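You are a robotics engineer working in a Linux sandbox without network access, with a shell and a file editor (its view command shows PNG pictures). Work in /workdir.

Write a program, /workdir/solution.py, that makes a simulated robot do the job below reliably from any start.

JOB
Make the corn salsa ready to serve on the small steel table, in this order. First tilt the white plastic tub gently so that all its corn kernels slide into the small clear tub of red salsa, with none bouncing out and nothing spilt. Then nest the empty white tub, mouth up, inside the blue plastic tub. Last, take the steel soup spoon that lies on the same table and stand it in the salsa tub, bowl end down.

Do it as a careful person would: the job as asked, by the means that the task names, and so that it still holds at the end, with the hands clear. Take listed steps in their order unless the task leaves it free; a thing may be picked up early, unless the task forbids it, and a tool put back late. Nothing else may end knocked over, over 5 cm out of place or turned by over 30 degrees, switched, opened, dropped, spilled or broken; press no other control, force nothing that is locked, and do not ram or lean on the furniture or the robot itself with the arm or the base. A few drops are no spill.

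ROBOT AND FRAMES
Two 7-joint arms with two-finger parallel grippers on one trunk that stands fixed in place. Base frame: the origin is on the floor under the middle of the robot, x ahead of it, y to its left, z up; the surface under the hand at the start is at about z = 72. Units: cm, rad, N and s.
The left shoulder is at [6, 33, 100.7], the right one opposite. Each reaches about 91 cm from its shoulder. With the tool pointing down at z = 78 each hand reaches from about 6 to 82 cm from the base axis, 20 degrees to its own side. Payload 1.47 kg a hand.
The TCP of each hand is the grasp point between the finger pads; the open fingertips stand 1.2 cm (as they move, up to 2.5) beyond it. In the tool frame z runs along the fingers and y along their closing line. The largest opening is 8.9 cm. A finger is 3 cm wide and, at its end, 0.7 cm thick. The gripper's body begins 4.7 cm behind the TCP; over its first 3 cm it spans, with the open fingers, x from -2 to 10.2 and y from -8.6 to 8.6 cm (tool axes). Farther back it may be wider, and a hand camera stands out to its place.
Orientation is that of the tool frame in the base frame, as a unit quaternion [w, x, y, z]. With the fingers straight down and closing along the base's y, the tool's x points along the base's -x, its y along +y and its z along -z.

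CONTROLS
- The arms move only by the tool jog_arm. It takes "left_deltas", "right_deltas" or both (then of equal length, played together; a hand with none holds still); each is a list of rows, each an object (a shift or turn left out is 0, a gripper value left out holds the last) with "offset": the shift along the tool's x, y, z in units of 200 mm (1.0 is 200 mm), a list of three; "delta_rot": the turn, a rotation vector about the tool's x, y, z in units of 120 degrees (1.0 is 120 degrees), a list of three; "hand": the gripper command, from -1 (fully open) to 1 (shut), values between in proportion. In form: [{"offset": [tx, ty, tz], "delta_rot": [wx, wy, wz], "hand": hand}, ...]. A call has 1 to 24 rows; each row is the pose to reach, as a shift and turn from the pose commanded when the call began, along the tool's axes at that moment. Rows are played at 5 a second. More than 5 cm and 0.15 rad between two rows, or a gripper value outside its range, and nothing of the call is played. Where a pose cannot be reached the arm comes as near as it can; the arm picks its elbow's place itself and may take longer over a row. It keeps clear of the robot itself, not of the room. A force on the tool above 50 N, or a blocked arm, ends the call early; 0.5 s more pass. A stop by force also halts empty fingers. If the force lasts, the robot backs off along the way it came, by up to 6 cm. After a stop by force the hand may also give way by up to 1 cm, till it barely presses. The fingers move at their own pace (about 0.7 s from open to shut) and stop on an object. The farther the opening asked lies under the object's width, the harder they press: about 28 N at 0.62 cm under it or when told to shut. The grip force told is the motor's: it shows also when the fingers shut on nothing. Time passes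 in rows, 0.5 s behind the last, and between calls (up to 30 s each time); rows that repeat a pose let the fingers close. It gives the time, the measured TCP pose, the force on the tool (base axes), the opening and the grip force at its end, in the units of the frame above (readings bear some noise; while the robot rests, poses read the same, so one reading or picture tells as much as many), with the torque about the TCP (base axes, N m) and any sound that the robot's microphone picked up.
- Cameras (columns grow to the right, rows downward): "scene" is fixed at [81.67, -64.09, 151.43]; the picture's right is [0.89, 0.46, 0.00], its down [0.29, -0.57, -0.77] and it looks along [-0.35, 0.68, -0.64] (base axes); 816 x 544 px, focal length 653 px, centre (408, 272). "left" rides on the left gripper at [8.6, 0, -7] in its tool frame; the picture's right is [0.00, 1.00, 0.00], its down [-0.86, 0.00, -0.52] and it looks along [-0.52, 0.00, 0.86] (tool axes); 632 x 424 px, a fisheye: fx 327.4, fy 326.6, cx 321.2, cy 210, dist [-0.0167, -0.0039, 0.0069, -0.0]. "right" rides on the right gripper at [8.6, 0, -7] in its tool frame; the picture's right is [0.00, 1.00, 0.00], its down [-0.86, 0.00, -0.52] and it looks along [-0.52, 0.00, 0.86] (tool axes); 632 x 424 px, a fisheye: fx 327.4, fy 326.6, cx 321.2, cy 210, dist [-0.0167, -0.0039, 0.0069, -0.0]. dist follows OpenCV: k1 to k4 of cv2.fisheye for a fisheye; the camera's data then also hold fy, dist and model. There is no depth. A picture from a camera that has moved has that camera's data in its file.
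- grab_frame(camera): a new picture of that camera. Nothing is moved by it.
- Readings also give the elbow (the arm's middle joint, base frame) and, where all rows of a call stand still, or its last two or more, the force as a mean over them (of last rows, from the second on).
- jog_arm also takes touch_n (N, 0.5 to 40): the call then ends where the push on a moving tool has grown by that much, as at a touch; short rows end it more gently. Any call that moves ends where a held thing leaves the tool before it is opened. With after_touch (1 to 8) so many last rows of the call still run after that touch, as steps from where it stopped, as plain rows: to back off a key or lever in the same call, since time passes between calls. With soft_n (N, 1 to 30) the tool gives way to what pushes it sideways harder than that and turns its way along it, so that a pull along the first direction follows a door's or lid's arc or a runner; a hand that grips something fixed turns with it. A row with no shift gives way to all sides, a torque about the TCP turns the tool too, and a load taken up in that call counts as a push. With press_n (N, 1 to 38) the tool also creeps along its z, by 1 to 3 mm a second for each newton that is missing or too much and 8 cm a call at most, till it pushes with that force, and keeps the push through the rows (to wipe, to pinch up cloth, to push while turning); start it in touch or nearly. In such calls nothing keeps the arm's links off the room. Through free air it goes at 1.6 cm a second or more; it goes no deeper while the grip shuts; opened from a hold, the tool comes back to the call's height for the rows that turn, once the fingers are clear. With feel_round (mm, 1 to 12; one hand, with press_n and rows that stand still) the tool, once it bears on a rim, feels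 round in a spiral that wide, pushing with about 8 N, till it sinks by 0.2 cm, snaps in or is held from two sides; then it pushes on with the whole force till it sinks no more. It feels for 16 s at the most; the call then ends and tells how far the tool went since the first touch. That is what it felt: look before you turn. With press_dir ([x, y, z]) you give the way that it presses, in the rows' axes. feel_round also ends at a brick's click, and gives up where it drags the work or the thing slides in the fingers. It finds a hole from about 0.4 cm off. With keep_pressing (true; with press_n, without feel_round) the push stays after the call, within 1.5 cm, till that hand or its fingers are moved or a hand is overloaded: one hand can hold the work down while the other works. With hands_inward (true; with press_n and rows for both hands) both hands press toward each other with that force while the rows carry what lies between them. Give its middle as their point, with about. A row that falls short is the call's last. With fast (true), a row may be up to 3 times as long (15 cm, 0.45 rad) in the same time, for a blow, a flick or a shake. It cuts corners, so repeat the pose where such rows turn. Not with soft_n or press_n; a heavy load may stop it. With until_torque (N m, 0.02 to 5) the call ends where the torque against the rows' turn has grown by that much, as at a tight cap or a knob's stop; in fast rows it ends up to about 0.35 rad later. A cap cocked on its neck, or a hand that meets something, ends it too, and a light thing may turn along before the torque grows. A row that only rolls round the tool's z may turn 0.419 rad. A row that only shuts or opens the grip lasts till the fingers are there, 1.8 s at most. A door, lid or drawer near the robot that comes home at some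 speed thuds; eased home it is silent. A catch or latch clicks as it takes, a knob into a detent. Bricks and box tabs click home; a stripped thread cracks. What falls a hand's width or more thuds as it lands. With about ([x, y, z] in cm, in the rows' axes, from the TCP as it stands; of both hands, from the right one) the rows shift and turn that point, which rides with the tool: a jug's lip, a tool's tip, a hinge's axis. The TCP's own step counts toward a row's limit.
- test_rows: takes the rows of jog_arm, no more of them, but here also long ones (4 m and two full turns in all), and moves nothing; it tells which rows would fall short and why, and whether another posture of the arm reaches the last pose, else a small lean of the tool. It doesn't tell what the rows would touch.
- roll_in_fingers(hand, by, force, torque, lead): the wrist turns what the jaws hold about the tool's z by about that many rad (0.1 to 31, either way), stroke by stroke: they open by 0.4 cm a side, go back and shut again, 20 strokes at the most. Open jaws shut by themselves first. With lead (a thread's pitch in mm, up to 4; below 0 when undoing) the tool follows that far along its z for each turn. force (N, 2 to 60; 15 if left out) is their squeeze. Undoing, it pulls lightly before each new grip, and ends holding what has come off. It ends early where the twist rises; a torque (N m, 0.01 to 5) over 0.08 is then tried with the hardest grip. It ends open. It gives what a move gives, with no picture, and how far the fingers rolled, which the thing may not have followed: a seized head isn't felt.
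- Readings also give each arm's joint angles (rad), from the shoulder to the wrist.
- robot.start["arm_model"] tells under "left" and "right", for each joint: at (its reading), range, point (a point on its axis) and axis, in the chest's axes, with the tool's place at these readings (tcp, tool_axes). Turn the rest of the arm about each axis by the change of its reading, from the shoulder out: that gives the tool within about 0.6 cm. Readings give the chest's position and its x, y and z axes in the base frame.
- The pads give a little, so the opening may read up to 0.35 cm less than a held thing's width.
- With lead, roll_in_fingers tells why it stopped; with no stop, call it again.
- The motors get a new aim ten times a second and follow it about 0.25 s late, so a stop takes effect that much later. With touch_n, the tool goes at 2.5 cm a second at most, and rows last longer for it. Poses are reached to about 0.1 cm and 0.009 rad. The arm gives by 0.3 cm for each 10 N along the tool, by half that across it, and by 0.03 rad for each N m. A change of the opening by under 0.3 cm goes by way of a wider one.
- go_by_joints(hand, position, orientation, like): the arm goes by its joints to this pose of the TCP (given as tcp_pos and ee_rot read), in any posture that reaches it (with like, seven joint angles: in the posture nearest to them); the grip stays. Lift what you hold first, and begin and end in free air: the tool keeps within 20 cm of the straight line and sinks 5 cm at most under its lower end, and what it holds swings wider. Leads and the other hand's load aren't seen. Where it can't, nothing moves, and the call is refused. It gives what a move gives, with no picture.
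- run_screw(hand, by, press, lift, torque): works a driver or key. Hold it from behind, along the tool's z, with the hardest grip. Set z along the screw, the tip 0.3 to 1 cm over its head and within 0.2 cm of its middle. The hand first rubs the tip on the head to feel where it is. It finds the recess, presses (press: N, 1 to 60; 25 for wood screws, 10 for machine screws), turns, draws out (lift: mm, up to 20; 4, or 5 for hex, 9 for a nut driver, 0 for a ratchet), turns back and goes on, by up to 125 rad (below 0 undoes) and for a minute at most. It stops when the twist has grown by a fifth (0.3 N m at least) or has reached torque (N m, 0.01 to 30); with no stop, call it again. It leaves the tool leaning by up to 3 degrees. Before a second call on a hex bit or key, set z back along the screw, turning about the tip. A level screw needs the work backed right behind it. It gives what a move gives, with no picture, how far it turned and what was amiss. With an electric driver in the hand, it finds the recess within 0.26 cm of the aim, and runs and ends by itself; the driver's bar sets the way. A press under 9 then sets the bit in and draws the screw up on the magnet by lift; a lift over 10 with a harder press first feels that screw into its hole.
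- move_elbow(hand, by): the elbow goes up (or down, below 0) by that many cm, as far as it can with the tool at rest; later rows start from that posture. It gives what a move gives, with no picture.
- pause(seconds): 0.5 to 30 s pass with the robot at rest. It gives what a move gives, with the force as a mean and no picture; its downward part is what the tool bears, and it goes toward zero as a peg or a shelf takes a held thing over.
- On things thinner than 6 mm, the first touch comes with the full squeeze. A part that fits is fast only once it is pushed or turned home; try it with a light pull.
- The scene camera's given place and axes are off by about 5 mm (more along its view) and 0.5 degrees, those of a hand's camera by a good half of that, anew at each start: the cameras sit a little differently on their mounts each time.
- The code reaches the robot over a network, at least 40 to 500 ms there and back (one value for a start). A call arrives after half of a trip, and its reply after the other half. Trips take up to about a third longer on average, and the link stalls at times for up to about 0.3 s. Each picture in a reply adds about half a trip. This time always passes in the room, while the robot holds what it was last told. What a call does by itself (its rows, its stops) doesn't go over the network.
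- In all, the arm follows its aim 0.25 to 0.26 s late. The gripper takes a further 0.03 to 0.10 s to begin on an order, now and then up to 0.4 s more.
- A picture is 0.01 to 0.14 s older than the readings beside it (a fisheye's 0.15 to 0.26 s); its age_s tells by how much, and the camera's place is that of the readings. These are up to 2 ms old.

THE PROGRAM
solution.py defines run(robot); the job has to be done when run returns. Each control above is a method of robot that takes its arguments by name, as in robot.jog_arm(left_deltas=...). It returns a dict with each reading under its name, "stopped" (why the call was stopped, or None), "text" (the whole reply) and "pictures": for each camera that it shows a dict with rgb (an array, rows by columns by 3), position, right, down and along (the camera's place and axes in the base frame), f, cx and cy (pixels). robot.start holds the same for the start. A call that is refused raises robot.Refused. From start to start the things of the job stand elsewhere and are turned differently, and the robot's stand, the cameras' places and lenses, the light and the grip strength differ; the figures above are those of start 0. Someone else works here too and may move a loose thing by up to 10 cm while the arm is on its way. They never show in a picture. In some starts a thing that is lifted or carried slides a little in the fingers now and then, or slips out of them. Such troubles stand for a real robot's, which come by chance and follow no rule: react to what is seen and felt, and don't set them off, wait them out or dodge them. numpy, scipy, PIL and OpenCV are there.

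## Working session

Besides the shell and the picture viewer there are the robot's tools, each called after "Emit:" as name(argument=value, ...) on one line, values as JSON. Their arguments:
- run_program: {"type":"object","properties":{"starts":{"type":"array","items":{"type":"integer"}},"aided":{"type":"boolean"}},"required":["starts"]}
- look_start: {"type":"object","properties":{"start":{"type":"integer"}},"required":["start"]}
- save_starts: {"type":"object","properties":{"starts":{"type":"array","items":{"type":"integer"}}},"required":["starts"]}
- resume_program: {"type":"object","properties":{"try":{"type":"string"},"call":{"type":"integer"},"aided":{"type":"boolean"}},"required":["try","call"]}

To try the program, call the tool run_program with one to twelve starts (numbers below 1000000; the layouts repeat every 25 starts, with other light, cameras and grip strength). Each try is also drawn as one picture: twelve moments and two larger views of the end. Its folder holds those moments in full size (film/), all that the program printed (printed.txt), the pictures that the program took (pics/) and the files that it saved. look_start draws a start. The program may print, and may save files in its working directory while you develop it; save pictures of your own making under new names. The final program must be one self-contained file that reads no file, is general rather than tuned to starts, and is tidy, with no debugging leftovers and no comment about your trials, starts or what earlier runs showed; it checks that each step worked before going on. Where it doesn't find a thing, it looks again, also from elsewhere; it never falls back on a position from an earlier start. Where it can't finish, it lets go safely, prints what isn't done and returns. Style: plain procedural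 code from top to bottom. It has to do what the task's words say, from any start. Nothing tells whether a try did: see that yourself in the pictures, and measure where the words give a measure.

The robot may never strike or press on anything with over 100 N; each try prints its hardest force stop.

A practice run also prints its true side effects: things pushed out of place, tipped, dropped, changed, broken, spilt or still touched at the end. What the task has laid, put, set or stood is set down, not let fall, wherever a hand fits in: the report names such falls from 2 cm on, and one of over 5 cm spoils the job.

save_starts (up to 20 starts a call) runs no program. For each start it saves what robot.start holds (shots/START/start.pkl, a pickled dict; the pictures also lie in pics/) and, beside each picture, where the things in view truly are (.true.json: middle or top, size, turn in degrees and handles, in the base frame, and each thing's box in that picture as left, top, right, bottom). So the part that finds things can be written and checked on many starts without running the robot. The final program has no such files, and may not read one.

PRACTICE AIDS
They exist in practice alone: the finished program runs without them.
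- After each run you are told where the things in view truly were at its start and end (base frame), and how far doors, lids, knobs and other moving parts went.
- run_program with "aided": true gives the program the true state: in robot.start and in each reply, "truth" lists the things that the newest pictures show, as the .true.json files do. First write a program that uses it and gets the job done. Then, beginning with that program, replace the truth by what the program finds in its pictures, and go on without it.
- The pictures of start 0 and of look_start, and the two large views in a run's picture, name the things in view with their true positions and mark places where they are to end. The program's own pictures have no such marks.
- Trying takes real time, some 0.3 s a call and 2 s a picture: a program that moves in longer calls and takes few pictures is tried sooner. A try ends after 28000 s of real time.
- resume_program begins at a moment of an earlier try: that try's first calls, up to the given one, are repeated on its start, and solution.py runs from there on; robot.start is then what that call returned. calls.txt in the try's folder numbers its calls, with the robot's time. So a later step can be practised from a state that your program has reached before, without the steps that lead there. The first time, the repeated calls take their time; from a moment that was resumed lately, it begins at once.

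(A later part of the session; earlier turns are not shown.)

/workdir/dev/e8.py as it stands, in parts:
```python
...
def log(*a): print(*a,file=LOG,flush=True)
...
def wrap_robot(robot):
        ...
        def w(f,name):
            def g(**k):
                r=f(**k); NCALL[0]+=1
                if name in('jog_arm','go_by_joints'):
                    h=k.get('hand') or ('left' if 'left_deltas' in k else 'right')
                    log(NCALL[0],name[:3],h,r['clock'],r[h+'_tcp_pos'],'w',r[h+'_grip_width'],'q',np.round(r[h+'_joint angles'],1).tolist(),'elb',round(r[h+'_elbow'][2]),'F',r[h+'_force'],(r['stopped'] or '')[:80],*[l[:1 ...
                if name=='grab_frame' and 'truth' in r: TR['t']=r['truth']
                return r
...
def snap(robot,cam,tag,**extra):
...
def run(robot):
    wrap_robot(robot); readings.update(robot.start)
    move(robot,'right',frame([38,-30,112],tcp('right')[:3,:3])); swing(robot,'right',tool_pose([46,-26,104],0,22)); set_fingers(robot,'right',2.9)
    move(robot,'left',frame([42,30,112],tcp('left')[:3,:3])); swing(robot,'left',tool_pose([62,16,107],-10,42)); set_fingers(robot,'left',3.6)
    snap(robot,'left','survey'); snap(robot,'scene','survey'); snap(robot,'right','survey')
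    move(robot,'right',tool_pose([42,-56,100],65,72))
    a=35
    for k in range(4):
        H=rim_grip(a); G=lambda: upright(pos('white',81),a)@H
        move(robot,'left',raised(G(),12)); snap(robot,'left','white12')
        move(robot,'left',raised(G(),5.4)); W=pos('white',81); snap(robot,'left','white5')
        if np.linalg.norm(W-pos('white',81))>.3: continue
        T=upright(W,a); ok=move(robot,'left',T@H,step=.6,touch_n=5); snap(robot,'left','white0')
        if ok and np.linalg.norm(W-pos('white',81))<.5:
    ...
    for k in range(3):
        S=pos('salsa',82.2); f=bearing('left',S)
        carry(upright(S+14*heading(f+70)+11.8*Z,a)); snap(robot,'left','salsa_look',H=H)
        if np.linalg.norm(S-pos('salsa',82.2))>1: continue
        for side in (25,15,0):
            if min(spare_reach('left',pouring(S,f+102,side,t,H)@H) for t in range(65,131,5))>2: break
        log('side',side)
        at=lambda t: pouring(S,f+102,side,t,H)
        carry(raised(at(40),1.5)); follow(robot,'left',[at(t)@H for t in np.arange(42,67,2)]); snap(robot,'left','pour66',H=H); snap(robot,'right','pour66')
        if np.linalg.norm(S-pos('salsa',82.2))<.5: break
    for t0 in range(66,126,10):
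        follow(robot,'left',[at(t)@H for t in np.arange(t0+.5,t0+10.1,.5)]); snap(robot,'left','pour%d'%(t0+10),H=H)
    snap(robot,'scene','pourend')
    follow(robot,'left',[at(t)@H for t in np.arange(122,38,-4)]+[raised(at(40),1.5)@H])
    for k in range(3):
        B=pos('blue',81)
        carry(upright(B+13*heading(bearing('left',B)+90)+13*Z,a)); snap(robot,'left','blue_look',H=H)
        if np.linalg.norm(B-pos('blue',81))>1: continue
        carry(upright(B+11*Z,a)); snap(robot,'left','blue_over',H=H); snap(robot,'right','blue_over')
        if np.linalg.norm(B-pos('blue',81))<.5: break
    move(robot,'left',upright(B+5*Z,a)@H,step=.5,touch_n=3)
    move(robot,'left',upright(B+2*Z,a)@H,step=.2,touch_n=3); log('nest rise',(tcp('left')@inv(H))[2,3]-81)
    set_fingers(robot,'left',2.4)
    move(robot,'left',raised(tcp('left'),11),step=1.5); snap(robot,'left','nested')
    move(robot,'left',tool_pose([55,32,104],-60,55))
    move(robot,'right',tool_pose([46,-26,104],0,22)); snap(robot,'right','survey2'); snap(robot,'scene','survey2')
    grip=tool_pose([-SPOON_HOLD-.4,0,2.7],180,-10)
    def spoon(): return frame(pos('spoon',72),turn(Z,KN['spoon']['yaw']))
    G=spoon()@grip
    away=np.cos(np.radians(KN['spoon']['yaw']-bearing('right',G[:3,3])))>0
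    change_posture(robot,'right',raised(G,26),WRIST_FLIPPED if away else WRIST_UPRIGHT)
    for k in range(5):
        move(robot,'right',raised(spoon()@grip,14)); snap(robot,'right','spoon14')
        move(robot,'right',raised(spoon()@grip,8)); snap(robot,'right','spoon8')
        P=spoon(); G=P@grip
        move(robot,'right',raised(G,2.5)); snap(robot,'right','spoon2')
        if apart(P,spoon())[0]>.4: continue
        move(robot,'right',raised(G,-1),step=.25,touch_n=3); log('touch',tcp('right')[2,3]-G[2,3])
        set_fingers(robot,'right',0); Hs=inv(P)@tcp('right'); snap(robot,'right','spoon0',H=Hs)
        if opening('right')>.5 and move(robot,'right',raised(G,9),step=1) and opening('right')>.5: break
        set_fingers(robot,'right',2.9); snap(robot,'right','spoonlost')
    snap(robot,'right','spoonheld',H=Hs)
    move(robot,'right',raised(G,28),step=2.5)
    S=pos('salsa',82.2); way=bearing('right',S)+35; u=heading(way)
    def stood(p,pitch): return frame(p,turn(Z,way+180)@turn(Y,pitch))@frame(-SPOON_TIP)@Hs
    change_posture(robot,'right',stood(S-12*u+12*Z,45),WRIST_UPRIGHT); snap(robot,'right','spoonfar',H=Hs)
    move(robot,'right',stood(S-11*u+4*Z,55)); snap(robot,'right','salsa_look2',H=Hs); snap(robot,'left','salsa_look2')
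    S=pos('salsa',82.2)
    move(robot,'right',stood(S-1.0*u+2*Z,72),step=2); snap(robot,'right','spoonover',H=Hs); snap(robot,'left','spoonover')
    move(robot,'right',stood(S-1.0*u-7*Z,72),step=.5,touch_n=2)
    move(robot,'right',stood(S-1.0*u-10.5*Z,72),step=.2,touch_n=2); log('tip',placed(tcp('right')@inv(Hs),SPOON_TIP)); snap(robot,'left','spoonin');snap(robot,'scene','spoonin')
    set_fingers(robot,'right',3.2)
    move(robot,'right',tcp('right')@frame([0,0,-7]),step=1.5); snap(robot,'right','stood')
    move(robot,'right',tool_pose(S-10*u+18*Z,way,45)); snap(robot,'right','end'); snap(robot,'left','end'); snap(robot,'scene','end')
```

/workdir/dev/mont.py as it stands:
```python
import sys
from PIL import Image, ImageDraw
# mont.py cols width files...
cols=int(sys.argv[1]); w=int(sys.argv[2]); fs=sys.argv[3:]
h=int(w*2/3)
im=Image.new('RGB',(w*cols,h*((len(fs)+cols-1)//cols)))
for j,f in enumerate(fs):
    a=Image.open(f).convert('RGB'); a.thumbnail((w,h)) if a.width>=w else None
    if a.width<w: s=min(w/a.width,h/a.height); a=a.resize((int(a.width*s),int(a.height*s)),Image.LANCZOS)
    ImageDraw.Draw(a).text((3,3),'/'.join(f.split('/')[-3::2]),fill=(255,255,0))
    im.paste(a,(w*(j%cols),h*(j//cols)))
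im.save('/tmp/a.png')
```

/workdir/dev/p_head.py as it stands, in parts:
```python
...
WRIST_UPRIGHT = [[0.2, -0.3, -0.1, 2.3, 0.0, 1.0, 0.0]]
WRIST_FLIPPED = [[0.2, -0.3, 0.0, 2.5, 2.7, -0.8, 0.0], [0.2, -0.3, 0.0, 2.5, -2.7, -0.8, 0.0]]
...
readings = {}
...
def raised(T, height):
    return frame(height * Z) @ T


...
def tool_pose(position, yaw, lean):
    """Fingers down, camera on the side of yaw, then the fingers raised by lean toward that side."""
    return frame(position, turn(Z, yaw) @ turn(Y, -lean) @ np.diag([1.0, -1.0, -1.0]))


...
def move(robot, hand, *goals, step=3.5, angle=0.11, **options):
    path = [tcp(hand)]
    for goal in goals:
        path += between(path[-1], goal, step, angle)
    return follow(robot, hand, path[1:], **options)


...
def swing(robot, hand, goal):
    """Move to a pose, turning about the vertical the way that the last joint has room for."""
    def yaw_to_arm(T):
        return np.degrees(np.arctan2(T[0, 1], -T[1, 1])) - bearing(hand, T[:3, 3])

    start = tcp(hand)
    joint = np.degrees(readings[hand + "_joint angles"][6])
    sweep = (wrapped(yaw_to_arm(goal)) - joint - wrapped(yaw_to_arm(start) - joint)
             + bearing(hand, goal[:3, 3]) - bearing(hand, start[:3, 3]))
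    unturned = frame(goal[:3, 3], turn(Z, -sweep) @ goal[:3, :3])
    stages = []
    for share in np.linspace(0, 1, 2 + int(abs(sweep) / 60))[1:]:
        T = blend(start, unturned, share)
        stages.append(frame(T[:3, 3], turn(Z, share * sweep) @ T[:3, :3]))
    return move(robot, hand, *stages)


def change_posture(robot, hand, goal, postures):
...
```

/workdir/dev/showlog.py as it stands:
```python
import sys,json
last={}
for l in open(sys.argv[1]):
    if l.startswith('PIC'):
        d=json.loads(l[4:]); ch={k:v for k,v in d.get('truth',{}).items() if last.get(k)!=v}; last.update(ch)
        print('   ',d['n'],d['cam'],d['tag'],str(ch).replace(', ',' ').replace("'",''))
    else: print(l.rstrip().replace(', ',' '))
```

View /workdir/runs/013_start5/film.png

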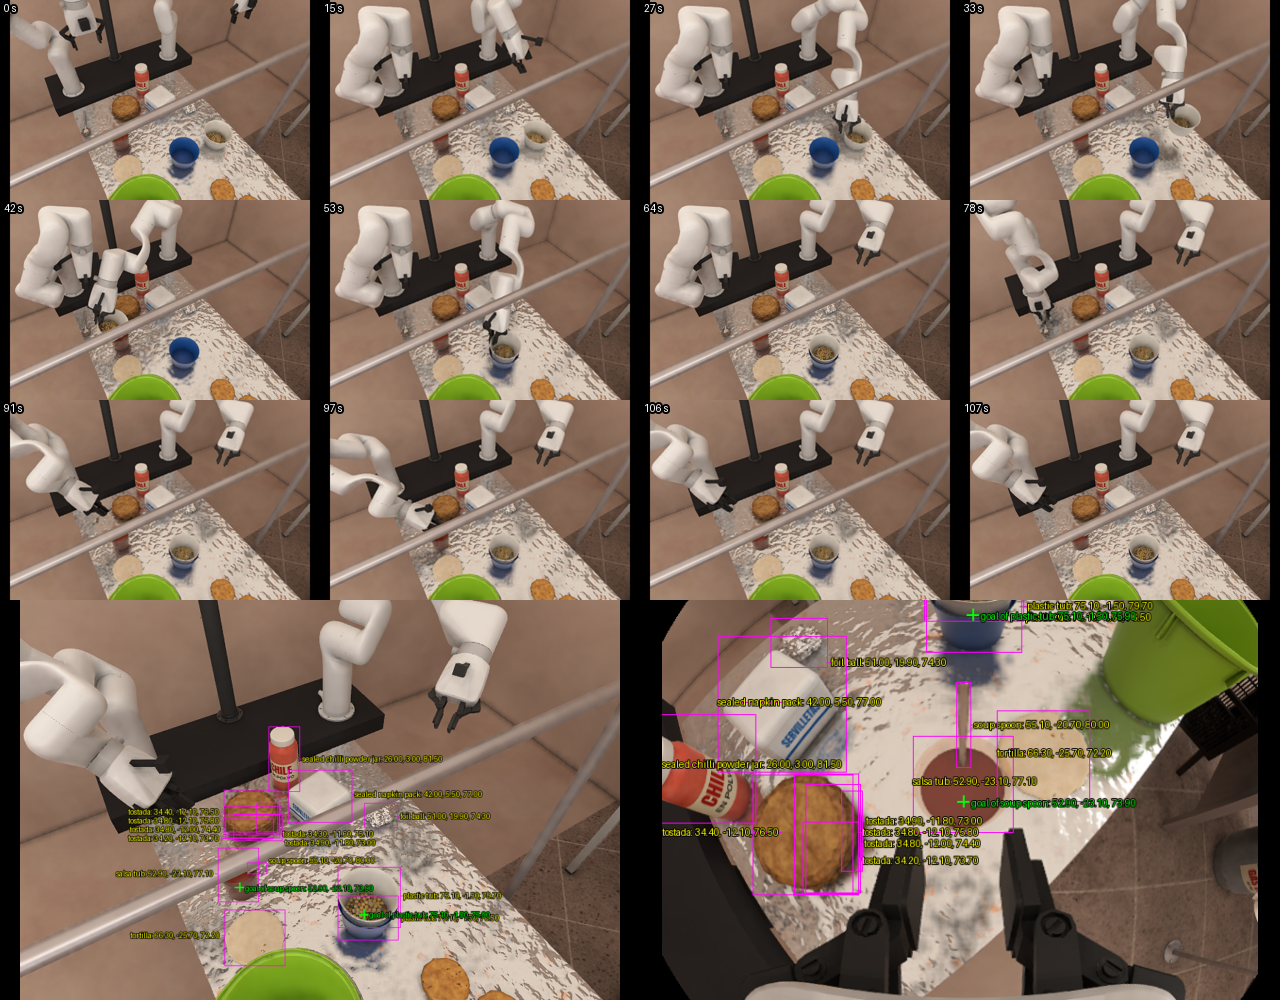

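```bash
cd /workdir && python3 dev/showlog.py runs/013_start7/log.txt | cut -c1-150 | sed -n 24,62p; python3 - <<'EOF'
import re
s=open('/workdir/dev/p_head.py').read()
s=s.replace('''joint = np.degrees(readings[hand + "_joint angles"][6])''','''joint = np.degrees(readings[hand + "_joint angles"][6]) * (1 if hand == "left" else -1)''')
open('/workdir/dev/p_head.py','w').write(s)
s=open('/workdir/dev/e8.py').read()
s=s.replace("                r=f(**k); NCALL[0]+=1\n","                try: r=f(**k)\n                except robot.Refused as e: NCALL[0]+=1; log('REFUSED',name,str(e)[:300]); raise\n                NCALL[0]+=1\n")
open('/workdir/dev/e8.py','w').write(s)
EOF
cat > dev/pics.py <<'EOF'
import sys,json,glob,os
def pics(run,pat=''):
    import re
    out=[]
    for l in open(run+'/log.txt'):
        if l.startswith('PIC'):
            d=json.loads(l[4:]); d['file']='%s/pics/%03d_%s.png'%(run,d['n'],d['cam'])
            if re.search(pat,d['cam']+':'+d['tag']): out.append(d)
    return out
if __name__=='__main__':
    print(' '.join(d['file'] for r in sys.argv[2:] for d in pics(r,sys.argv[1])))
EOF
python3 dev/mont.py 4 470 $(python3 dev/pics.py 'left:(white|held|salsa_look$|pour|blue|nested)' runs/013_start7)
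```

```text
side 25
24 jog left 44.7 [59.61 -14.79 97.47] w 0.93 q [0.9 0.5 -0.2 1.5 0.3 0.6 0.7] elb 124 F [-0.1 0.6 0.0]
25 jog left 48.4 [60.71 -10.98 96.12] w 0.93 q [0.4 0.5 0.2 1.7 1.0 0.5 0.1] elb 125 F [0.1 -0.3 -1.2]
    26 left pour66 {white: [[58.3 -11.1 89.7] 67 81.0]}
    27 right pour66 {}
28 jog left 53.9 [61.67 -9.04 95.35] w 0.93 q [0.3 0.5 0.3 1.7 1.2 0.6 -0.1] elb 124 F [-0.3 0.7 -0.9]
    29 left pour76 {white: [[58.9 -10.2 89.2] 77 89.0]}
30 jog left 59.3 [62.18 -7.21 95.1] w 0.93 q [0.2 0.5 0.3 1.7 1.4 0.7 -0.3] elb 123 F [0.2 -0.6 -0.8]
    31 left pour86 {white: [[59.1 -9.3 89.4] 87 124.0]}
32 jog left 64.6 [63.07 -5.32 95.39] w 0.93 q [0.1 0.6 0.3 1.7 1.5 0.9 -0.3] elb 123 F [0.3 -1.0 -0.5]
    33 left pour96 {white: [[59.6 -8.3 90.3] 97 -145.0]}
34 jog left 70.0 [63.8 -3.29 95.03] w 0.93 q [-0.0 0.6 0.3 1.7 1.6 1.1 -0.4] elb 121 F [0.9 -1.7 -0.9]
    35 left pour106 {white: [[60.0 -7.0 90.7] 107 -127.0]}
36 jog left 75.3 [64.45 -1.45 94.51] w 0.93 q [-0.1 0.7 0.4 1.7 1.6 1.2 -0.4] elb 119 F [1.0 -0.1 0.1]
    37 left pour116 {white: [[60.4 -5.8 91.1] 117 -121.0]}
38 jog left 80.7 [65.25 0.22 93.48] w 0.93 q [-0.1 0.9 0.4 1.6 1.7 1.3 -0.4] elb 116 F [-0.3 0.4 -0.3]
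    39 left pour126 {white: [[61.0 -4.6 91.1] 127 -119.0]}
    40 scene pourend {}
41 jog left 86.7 [59.3 -14.76 97.79] w 0.93 q [0.9 0.5 -0.2 1.6 0.3 0.6 0.7] elb 124 F [-0.4 -0.2 0.2]
42 jog left 91.8 [81.12 13.8 92.79] w 0.93 q [0.1 0.8 0.1 1.3 0.2 0.5 -0.8] elb 119 F [0.2 0.8 -0.3]
    43 left blue_look {white: [[85.6 17.6 89.3] 2 23.0]}
44 jog left 94.5 [76.34 2.38 90.87] w 0.93 q [0.3 0.7 0.2 1.4 0.2 0.4 -0.9] elb 119 F [-0.4 -0.2 -0.7]
    45 left blue_over {white: [[81.4 5.5 87.4] 1 14.0]}
    46 right blue_over {}
47 jog left 98.1 [76.14 2.25 85.16] w 0.93 q [0.3 0.8 0.2 1.4 0.3 0.3 -0.9] elb 117 F [-0.8 -0.6 0.0]
48 jog left 100.5 [76.12 2.33 83.87] w 0.93 q [0.2 0.9 0.2 1.4 0.3 0.3 -0.9] elb 116 F [-0.8 0.6 -0.4] stopped in row 9 (left hand): the force on the 
nest rise 3.897718347010951
49 jog left 102.2 [76.14 2.35 83.99] w 2.4 q [0.2 0.9 0.2 1.4 0.3 0.3 -0.9] elb 116 F [-0.4 0.4 1.9]
50 jog left 104.9 [76.25 2.22 94.78] w 2.44 q [0.3 0.7 0.2 1.4 0.2 0.5 -0.8] elb 120 F [-0.3 0.0 0.2]
    51 left nested {white: [[80.7 5.4 79.6] 1 18.0] blue: [[80.7 5.4 76.5] 0 18.0]}
52 jog left 108.4 [54.92 32.17 104.28] w 2.44 q [-0.6 -0.1 0.3 2.2 1.1 1.2 -1.9] elb 130 F [-0.6 0.1 -1.0]
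53 jog right 109.3 [41.65 -28.18 108.37] w 2.82 q [2.5 -1.6 -0.5 1.9 -1.2 2.7 -3.1] elb 104 F [0.1 -0.4 0.0]
    54 right survey2 {}
    55 scene survey2 {}
56 go_ right 113.6 [36.5 -28.5 100.64] w 2.82 q [0.1 -0.4 0.1 2.3 -0.0 1.4 -0.4] elb 130 F [0.3 0.2 -0.1]
57 jog right 115.5 [36.19 -28.52 88.91] w 2.82 q [0.1 -0.3 0.1 2.6 -0.0 1.1 -0.3] elb 130 F [-0.1 0.2 0.2]
    58 right spoon14 {}
59 jog right 117.3 [36.36 -28.44 82.49] w 2.82 q [0.1 -0.2 0.1 2.7 -0.1 0.8 -0.3] elb 130 F [-0.1 0.0 -0.2]
    60 right spoon8 {}Traceback (most recent call last):
  File "/workdir/dev/mont.py", line 8, in <module>
    a=Image.open(f).convert('RGB'); a.thumbnail((w,h)) if a.width>=w else None
      ~~~~~~~~~~^^^
    fp = builtins.open(filename, "rb")
FileNotFoundError: [Errno 2] No such file or directory: 'runs/013_start7/pics/013_left.png'
```

View /tmp/a.png

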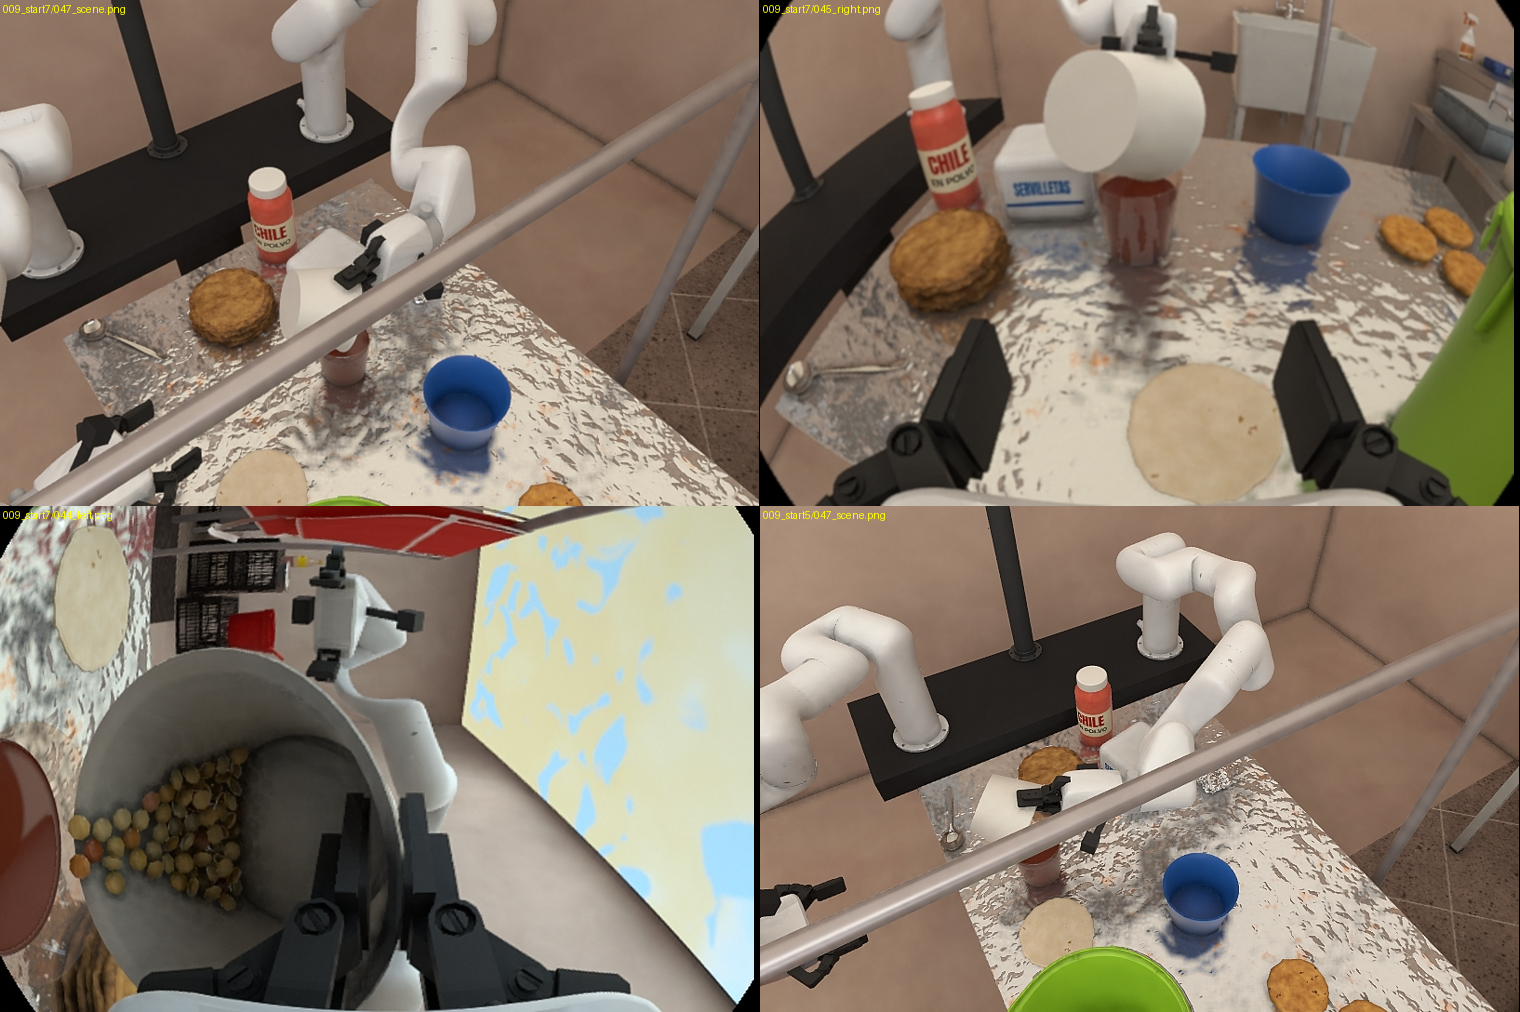

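```bash
cd /workdir && cat > dev/pics.py <<'EOF'
import sys,json,glob,os,re
def pics(run,pat=''):
    out=[]; files=[f for f in sorted(glob.glob(run+'/pics/*.png')) if '/000_' not in f]
    L=[json.loads(l[4:]) for l in open(run+'/log.txt') if l.startswith('PIC')]
    for d,f in zip(L,files):
        d['file']=f; assert d['cam'] in os.path.basename(f),(run,f)
        if re.search(pat,d['cam']+':'+d['tag']): out.append(d)
    return out
if __name__=='__main__':
    print(' '.join(d['file'] for r in sys.argv[2:] for d in pics(r,sys.argv[1])))
EOF
python3 dev/mont.py 4 470 $(python3 dev/pics.py 'left:(white|held|salsa_look$|pour|blue|nested)' runs/013_start7)
```

```text
(no output)
```

View /tmp/a.png

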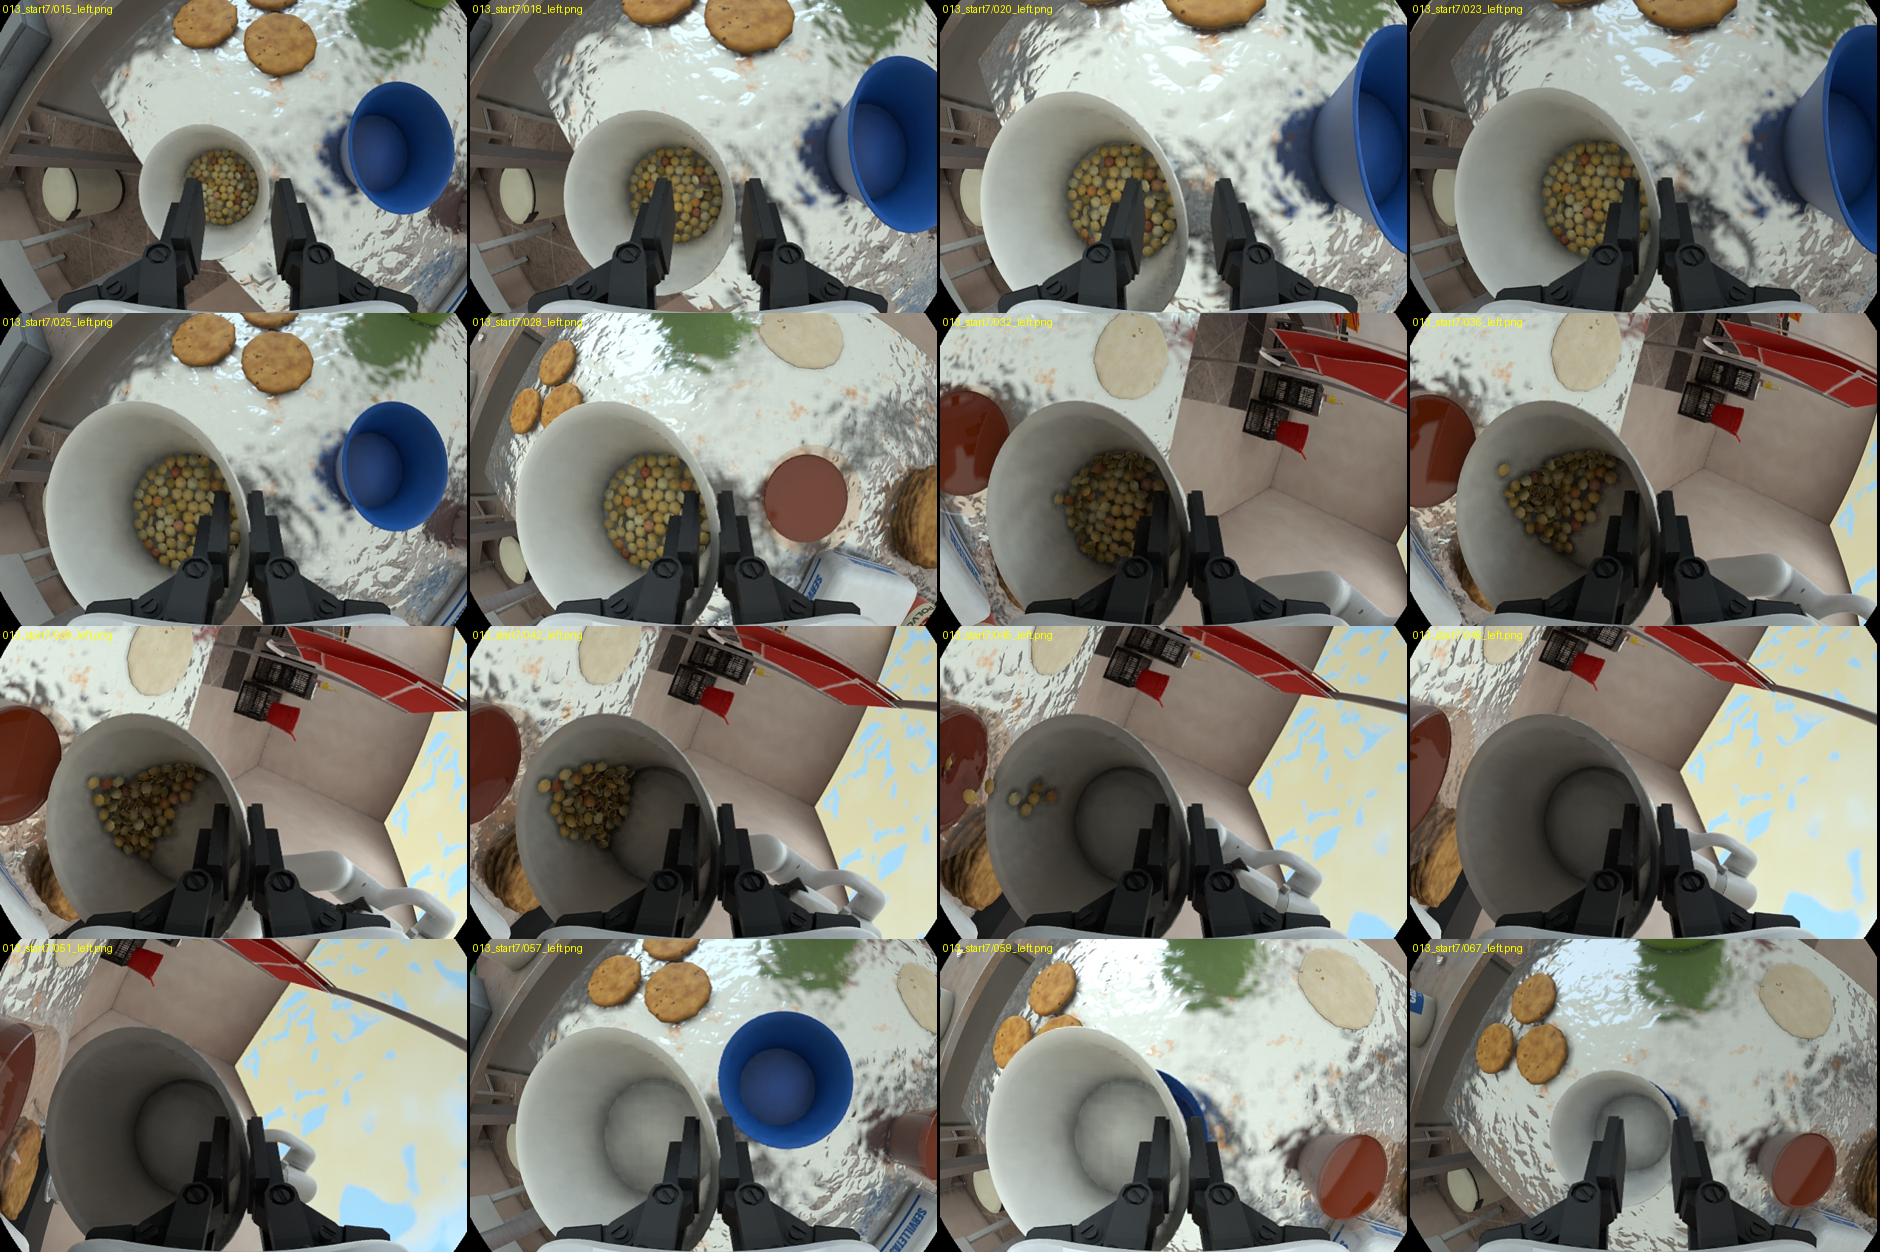

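```bash
cd /workdir && cat dev/p_head.py dev/e8.py > solution.py
```

```text
(no output)
```

Emit:
run_program(starts=[30,38,27], aided=true)

```text
start 30: the program ran to its end; ended at 193 s after 95 calls; force stops 0; side effects: none; picture: runs/014_start30/film.png
truly, at the start (base frame, cm): plastic tub middle [75.1, 18.1, 76.5], turned 20.0 degrees; salsa tub middle [52.9, -23.1, 77.1], turned -80.0 degrees; plastic tub middle [75.1, -1.3, 76.5], turned 42.0 degrees; soup spoon middle [31.9, -34.6, 72.9], turned -14.0 degrees; sealed chilli powder jar middle [26.0, 3.0, 81.5], turned 90.0 degrees; sealed napkin pack middle [42.0, 5.5, 77.0], turned 102.0 degrees; tostada middle [34.5, -12.1, 76.5], turned 30.0 degrees; foil ball middle [51.0, 20.0, 74.3], turned 120.0 degrees
truly, at the end (base frame, cm): plastic tub middle [75.8, -2.5, 79.6], turned 6.0 degrees; salsa tub middle [52.9, -23.1, 77.1], turned -80.0 degrees; plastic tub middle [75.8, -2.5, 76.5], turned 39.0 degrees; soup spoon middle [55.6, -20.2, 80.7], turned -132.0 degrees; tostada middle [34.5, -12.1, 76.5], turned 30.0 degrees; tostada middle [34.8, -12.0, 75.8], turned -20.0 degrees; foil ball middle [51.0, 20.0, 74.3], turned 120.0 degrees; tostada middle [34.3, -11.6, 75.1], turned -70.0 degrees; tostada middle [34.8, -12.0, 74.4], turned -120.0 degrees; tostada middle [34.2, -12.1, 73.7], turned -170.0 degrees; tortilla middle [66.3, -25.7, 72.2]; tostada middle [34.9, -11.8, 73.0], turned 140.0 degrees; tostada middle [34.1, -11.9, 72.3], turned 90.0 degrees; sealed napkin pack middle [42.0, 5.5, 77.0], turned 102.0 degrees; sealed chilli powder jar middle [26.0, 3.0, 81.5], turned 90.0 degrees
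truly, parts that move: bucket handle turns from 93 (shut) to -93 (open) degrees: 93 at the start, 93 to 93 on the way, 93 at the end

start 38: the program ran to its end; ended at 150 s after 88 calls; force stops 0; side effects: none; picture: runs/014_start38/film.png
truly, at the start (base frame, cm): plastic tub middle [77.0, 24.7, 76.5], turned 95.0 degrees; salsa tub middle [67.5, -12.9, 77.1], turned -179.0 degrees; plastic tub middle [74.5, 3.1, 76.5], turned 170.0 degrees; soup spoon middle [37.9, -32.5, 72.9], turned 162.0 degrees; tostada middle [39.5, -12.1, 76.5], turned 30.0 degrees; tostada middle [39.8, -12.0, 75.8], turned -20.0 degrees; sealed chilli powder jar middle [31.0, 3.0, 81.5], turned 90.0 degrees; tostada middle [39.3, -11.6, 75.1], turned -70.0 degrees; tostada middle [39.8, -12.0, 74.4], turned -120.0 degrees; tostada middle [39.2, -12.1, 73.7], turned -170.0 degrees; tostada middle [39.9, -11.8, 73.0], turned 140.0 degrees; tostada middle [39.1, -11.9, 72.3], turned 90.0 degrees; sealed napkin pack middle [47.0, 5.5, 77.0], turned 102.0 degrees
truly, at the end (base frame, cm): plastic tub middle [74.3, 3.1, 79.7], turned 78.0 degrees; salsa tub middle [67.5, -12.9, 77.1], turned -179.0 degrees; plastic tub middle [74.3, 3.1, 76.5], turned 169.0 degrees; soup spoon middle [69.0, -10.6, 79.9], turned -135.0 degrees; tortilla middle [71.3, -25.7, 72.2]; foil ball middle [56.0, 20.0, 74.3], turned 120.0 degrees; tostada middle [39.5, -12.1, 76.5], turned 30.0 degrees; tostada middle [39.8, -12.0, 75.8], turned -20.0 degrees; tostada middle [39.3, -11.6, 75.1], turned -70.0 degrees; tostada middle [39.8, -12.0, 74.4], turned -120.0 degrees; tostada middle [39.2, -12.1, 73.7], turned -170.0 degrees; tostada middle [39.9, -11.8, 73.0], turned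 140.0 degrees; tostada middle [39.1, -11.9, 72.3], turned 90.0 degrees; sealed napkin pack middle [47.0, 5.5, 77.0], turned 102.0 degrees; green bucket middle [97.0, -29.0, 83.5], turned 140.0 degrees; sealed chilli powder jar middle [31.0, 3.0, 81.5], turned 90.0 degrees
truly, parts that move: bucket handle turns from 93 (shut) to -93 (open) degrees: 93 at the start, 93 to 93 on the way, 93 at the end

start 27: the program ran to its end; ended at 167 s after 91 calls; force stops 0; side effects: none; picture: runs/014_start27/film.png
truly, at the start (base frame, cm): plastic tub middle [90.5, 26.0, 76.5], turned -179.0 degrees; salsa tub middle [52.5, -20.6, 77.1], turned -176.0 degrees; plastic tub middle [68.0, 10.8, 76.5], turned -119.0 degrees; soup spoon middle [31.3, -26.3, 72.9], turned 39.0 degrees; tostada middle [34.4, -7.1, 76.5], turned 30.0 degrees; tostada middle [34.8, -7.0, 75.8], turned -20.0 degrees; tostada middle [34.3, -6.6, 75.1], turned -70.0 degrees; tostada middle [34.8, -7.0, 74.4], turned -120.0 degrees; tostada middle [34.2, -7.1, 73.7], turned -170.0 degrees; tostada middle [34.9, -6.8, 73.0], turned 140.0 degrees; sealed chilli powder jar middle [26.0, 8.0, 81.5], turned 90.0 degrees; tostada middle [34.1, -6.9, 72.3], turned 90.0 degrees
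truly, at the end (base frame, cm): plastic tub middle [68.1, 10.1, 79.6], turned 166.0 degrees; salsa tub middle [52.5, -20.6, 77.1], turned -176.0 degrees; plastic tub middle [68.1, 10.1, 76.5], turned -117.0 degrees; soup spoon middle [54.4, -18.3, 79.9], turned -126.0 degrees; foil ball middle [51.0, 25.0, 74.3], turned 120.0 degrees; tostada middle [34.4, -7.1, 76.5], turned 30.0 degrees; tostada middle [34.8, -7.0, 75.8], turned -20.0 degrees; tostada middle [34.8, -7.0, 74.4], turned -120.0 degrees; tostada middle [34.3, -6.6, 75.1], turned -70.0 degrees; tortilla middle [66.3, -20.7, 72.2]; tostada middle [34.2, -7.1, 73.7], turned -170.0 degrees; tostada middle [34.9, -6.8, 73.0], turned 140.0 degrees; sealed napkin pack middle [42.0, 10.5, 77.0], turned 102.0 degrees; tostada middle [34.1, -6.9, 72.3], turned 90.0 degrees; sealed chilli powder jar middle [26.0, 8.0, 81.5], turned 90.0 degrees
truly, parts that move: bucket handle turns from 93 (shut) to -93 (open) degrees: 93 at the start, 93 to 93 on the way, 93 at the end; cream pump slides from 0 (shut) to 13 (open) mm: -0 at the start, -0 to -0 on the way, -0 at the end
```

```bash
cd /workdir; python3 dev/showlog.py runs/014_start30/log.txt | grep -v "{}$" | cut -c1-140 | sed -e 's/F \[[^]]*\]//' ; grep -E "REFUSED|side|nest|touch|tip" runs/014_start{38,27}/log.txt | grep -v PIC | cut -c1-300
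```

```text
1 jog right 1.9 [38.17 -29.88 112.18] w 8.89 q [1.1 -0.7 -0.7 2.0 -0.4 1.7 -2.6] elb 126 
2 jog right 7.7 [43.92 -27.07 105.9] w 8.89 q [0.6 -0.6 -0.4 2.3 -0.1 1.1 -0.6] elb 128 
3 jog right 10.5 [45.82 -25.93 103.94] w 8.89 q [0.3 -0.5 -0.1 2.5 -0.2 0.9 0.3] elb 129 
4 jog right 12.6 [45.82 -25.93 103.96] w 2.88 q [0.3 -0.5 -0.1 2.5 -0.2 0.9 0.3] elb 129 
5 jog left 14.8 [42.06 30.12 112.0] w 8.85 q [1.1 -0.6 -0.7 2.0 -0.3 1.6 -2.7] elb 128 
6 jog left 20.7 [57.87 18.72 108.06] w 8.85 q [0.9 -0.2 -0.7 2.1 0.2 0.7 -0.7] elb 130 
7 jog left 23.1 [62.02 15.98 106.93] w 8.85 q [0.7 -0.1 -0.4 2.2 -0.3 0.4 0.4] elb 131 
8 jog left 25.2 [62.02 15.98 106.94] w 3.59 q [0.7 -0.1 -0.4 2.2 -0.3 0.4 0.4] elb 131 
    9 left survey {salsa: [[52.9 -23.1 77.1] 0 -80.0] spoon: [[31.9 -34.6 72.9] 0 -14.0] white: [[75.1 18.1 76.5] 0 20.0] blue: [[75.1 -1.3 
12 jog right 30.6 [41.94 -56.16 100.05] w 2.88 q [0.9 -1.4 -1.5 2.0 -0.1 1.4 -1.5] elb 107 
13 jog left 33.2 [70.53 14.12 91.81] w 3.59 q [0.3 0.4 -0.1 1.9 0.7 0.3 -1.2] elb 125 
15 jog left 35.4 [70.63 14.51 85.2] w 3.59 q [0.3 0.5 0.0 1.8 0.8 0.2 -1.4] elb 123 
17 jog left 38.9 [70.54 14.28 80.09] w 3.59 q [0.2 0.7 0.2 1.8 0.9 0.1 -1.5] elb 120 
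19 jog left 41.5 [70.58 14.3 80.27] w 0.98 q [0.2 0.7 0.2 1.8 0.9 0.1 -1.5] elb 121 
    20 left held0 {white: [[75.2 18.1 76.6] 1 19.0]}
21 jog left 45.8 [70.68 14.33 93.17] w 0.98 q [0.4 0.4 -0.1 1.8 0.7 0.4 -1.2] elb 126 
    22 left held {white: [[75.2 18.1 89.3] 2 19.0]}
23 jog left 51.4 [60.2 -19.56 93.03] w 0.92 q [0.8 0.7 -0.0 1.4 0.5 0.5 -1.0] elb 120 
    24 left salsa_look {white: [[66.1 -18.7 89.3] 3 -9.0]}
side 25
25 jog left 57.6 [47.7 -33.22 97.72] w 0.89 q [1.2 0.8 -0.4 1.1 0.5 0.8 0.7] elb 117 
26 jog left 61.5 [50.26 -30.12 96.14] w 0.89 q [0.9 0.7 -0.0 1.3 1.0 0.6 0.2] elb 120 
    27 left pour66 {white: [[48.3 -29.9 89.4] 65 57.0]}
29 jog left 67.7 [51.44 -28.58 95.28] w 0.89 q [0.8 0.7 0.0 1.4 1.2 0.7 0.0] elb 120 
    30 left pour76 {white: [[48.8 -29.2 88.8] 75 60.0]}
31 jog left 73.5 [52.72 -26.97 95.14] w 0.89 q [0.6 0.7 0.1 1.4 1.3 0.8 -0.1] elb 119 
    32 left pour86 {white: [[49.4 -28.5 89.2] 85 76.0]}
33 jog left 79.2 [53.98 -25.35 95.13] w 0.89 q [0.5 0.8 0.2 1.4 1.5 0.9 -0.2] elb 118 
    34 left pour96 {white: [[50.0 -27.6 89.8] 95 -152.0]}
35 jog left 84.9 [55.35 -23.65 94.94] w 0.89 q [0.4 0.8 0.2 1.4 1.6 1.1 -0.2] elb 116 
    36 left pour106 {white: [[50.8 -26.6 90.5] 105 -138.0]}
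37 jog left 90.6 [56.59 -22.17 94.23] w 0.89 q [0.4 0.9 0.3 1.3 1.6 1.2 -0.2] elb 114 
    38 left pour116 {white: [[51.7 -25.7 90.7] 114 -133.0]}
39 jog left 96.4 [57.57 -20.73 93.38] w 0.89 q [0.3 1.0 0.3 1.3 1.7 1.3 -0.2] elb 111 
    40 left pour126 {white: [[52.3 -24.6 90.9] 124 -132.0]}
42 jog left 103.0 [47.82 -33.24 97.74] w 0.89 q [1.2 0.8 -0.4 1.1 0.5 0.8 0.7] elb 117 
43 jog left 108.9 [73.7 3.73 93.49] w 0.78 q [0.5 0.6 -0.2 1.5 0.6 0.5 -0.9] elb 122 
44 jog left 110.5 [75.95 6.75 93.35] w 0.78 q [0.4 0.6 -0.1 1.5 0.6 0.5 -1.0] elb 121 
    45 left blue_look {white: [[81.4 9.3 90.0] 14 16.0]}
46 jog left 113.7 [70.03 -3.72 91.4] w 0.78 q [0.6 0.6 -0.1 1.5 0.6 0.4 -1.1] elb 121 
    47 left blue_over {white: [[75.8 -2.0 88.1] 14 7.0]}
49 jog left 118.1 [69.71 -3.93 85.26] w 0.78 q [0.5 0.7 0.0 1.6 0.6 0.3 -1.2] elb 119 
50 jog left 119.4 [69.65 -4.0 85.23] w 0.78 q [0.5 0.7 0.0 1.6 0.6 0.3 -1.2] elb 119  stopped in row 2 (left hand): the forc
nest rise 5.013624998033691
51 jog left 121.3 [69.66 -3.99 85.24] w 2.41 q [0.5 0.7 0.0 1.6 0.6 0.3 -1.2] elb 119 
52 jog left 124.1 [69.54 -4.01 96.24] w 2.41 q [0.6 0.6 -0.1 1.5 0.5 0.5 -1.0] elb 123 
    53 left nested {white: [[75.8 -2.5 79.6] 0 6.0] blue: [[75.8 -2.5 76.5] 0 39.0]}
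54 jog left 128.3 [55.11 31.99 104.01] w 2.41 q [-0.1 -0.1 -0.2 2.2 1.1 1.1 -1.9] elb 130 
55 jog right 132.3 [45.93 -26.04 103.95] w 2.88 q [0.3 -0.5 -0.1 2.5 -0.1 0.8 0.3] elb 129 
58 go_ right 137.9 [28.28 -33.67 100.74] w 2.88 q [0.1 -0.5 -0.1 2.4 3.0 -1.1 0.4] elb 129 
59 jog right 139.9 [28.2 -33.84 88.69] w 2.88 q [0.3 -0.4 -0.2 2.6 3.0 -0.7 0.5] elb 130 
61 jog right 142.2 [28.18 -33.68 82.65] w 2.88 q [0.3 -0.2 -0.2 2.7 2.9 -0.5 0.5] elb 130 
63 jog right 144.4 [28.5 -33.63 77.28] w 2.88 q [0.3 -0.1 -0.1 2.7 2.9 -0.3 0.6] elb 130 
    64 right spoon2 {spoon: [[37.0 -32.0 72.9] 0 -4.0]}
65 jog right 146.9 [33.67 -31.75 88.63] w 2.88 q [0.3 -0.2 -0.2 2.5 3.0 -0.7 0.3] elb 130 
67 jog right 149.0 [33.24 -31.82 82.75] w 2.88 q [0.3 -0.1 -0.2 2.5 3.0 -0.5 0.3] elb 130 
69 jog right 151.2 [33.21 -31.67 77.12] w 2.88 q [0.2 0.1 -0.1 2.6 3.1 -0.3 0.2] elb 129 
71 jog right 154.9 [33.19 -31.7 74.72] w 2.88 q [0.0 0.2 0.1 2.6 2.9 -0.2 0.4] elb 129  stopped in row 12 (right hand): the
touch 0.01999999999999602
72 jog right 157.0 [33.19 -31.68 74.75] w 1.07 q [0.0 0.2 0.1 2.6 2.9 -0.2 0.4] elb 129 
    73 right spoon0 {spoon: [[37.0 -32.0 72.9] 1 -5.0]}
74 jog right 160.5 [33.42 -31.68 83.64] w 1.07 q [0.4 -0.1 -0.3 2.5 3.0 -0.5 0.3] elb 130 
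    75 right spoonheld {spoon: [[37.2 -32.0 81.8] 1 -5.0]}
76 jog right 163.8 [33.2 -31.88 102.8] w 1.07 q [0.4 -0.3 -0.2 2.2 3.0 -1.1 0.3] elb 130 
REFUSED go_by_joints it found no way there; nothing moved
    78 right spoonfar {spoon: [[37.0 -32.2 100.9] 1 -4.0]}
79 jog right 170.4 [49.55 -26.92 97.6] w 1.07 q [1.5 -0.6 -1.4 2.1 3.0 -0.5 2.3] elb 125 
    80 right salsa_look2 {spoon: [[49.5 -27.0 93.4] 62 -132.0]}
82 jog right 173.5 [53.87 -22.21 96.72] w 1.07 q [1.7 -0.9 -1.5 2.2 2.8 -0.3 2.5] elb 119 
    83 right spoonover {spoon: [[54.6 -21.3 92.7] 79 -134.0]}
85 jog right 179.0 [53.89 -22.21 87.75] w 1.07 q [1.8 -1.0 -1.7 2.3 2.7 -0.1 2.4] elb 116 
86 jog right 183.2 [53.78 -22.15 84.94] w 1.01 q [1.8 -1.0 -1.8 2.3 2.6 -0.0 2.4] elb 115  stopped in row 17 (right hand):
tip [ 52.08437085 -23.85164665  72.38768675]
    87 left spoonin {spoon: [[54.7 -21.2 81.2] 79 -134.0]}
89 jog right 186.2 [53.8 -22.14 84.94] w 3.22 q [1.8 -1.0 -1.8 2.3 2.6 -0.0 2.4] elb 115 
90 jog right 188.5 [49.64 -26.55 88.14] w 3.22 q [1.5 -1.1 -1.6 2.4 2.6 -0.2 2.4] elb 114 
    91 right stood {spoon: [[55.7 -20.2 80.7] 67 -132.0]}
92 jog right 191.1 [46.05 -30.4 100.13] w 3.22 q [1.4 -0.8 -1.2 2.2 2.8 -0.7 2.5] elb 123 
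    93 right end {spoon: [[55.6 -20.2 80.7] 67 -132.0]}
runs/014_start38/log.txt:side 25
runs/014_start38/log.txt:nest rise 3.8969241801742385
runs/014_start38/log.txt:touch 0.030000000000001137
runs/014_start38/log.txt:tip [ 66.69556785 -13.55239388  72.6576532 ]
runs/014_start27/log.txt:side 25
runs/014_start27/log.txt:nest rise 3.948860657554718
runs/014_start27/log.txt:touch 0.01999999999999602
runs/014_start27/log.txt:REFUSED go_by_joints it found no way there; nothing moved
runs/014_start27/log.txt:tip [ 51.9635326  -21.44057298  72.20054598]
```

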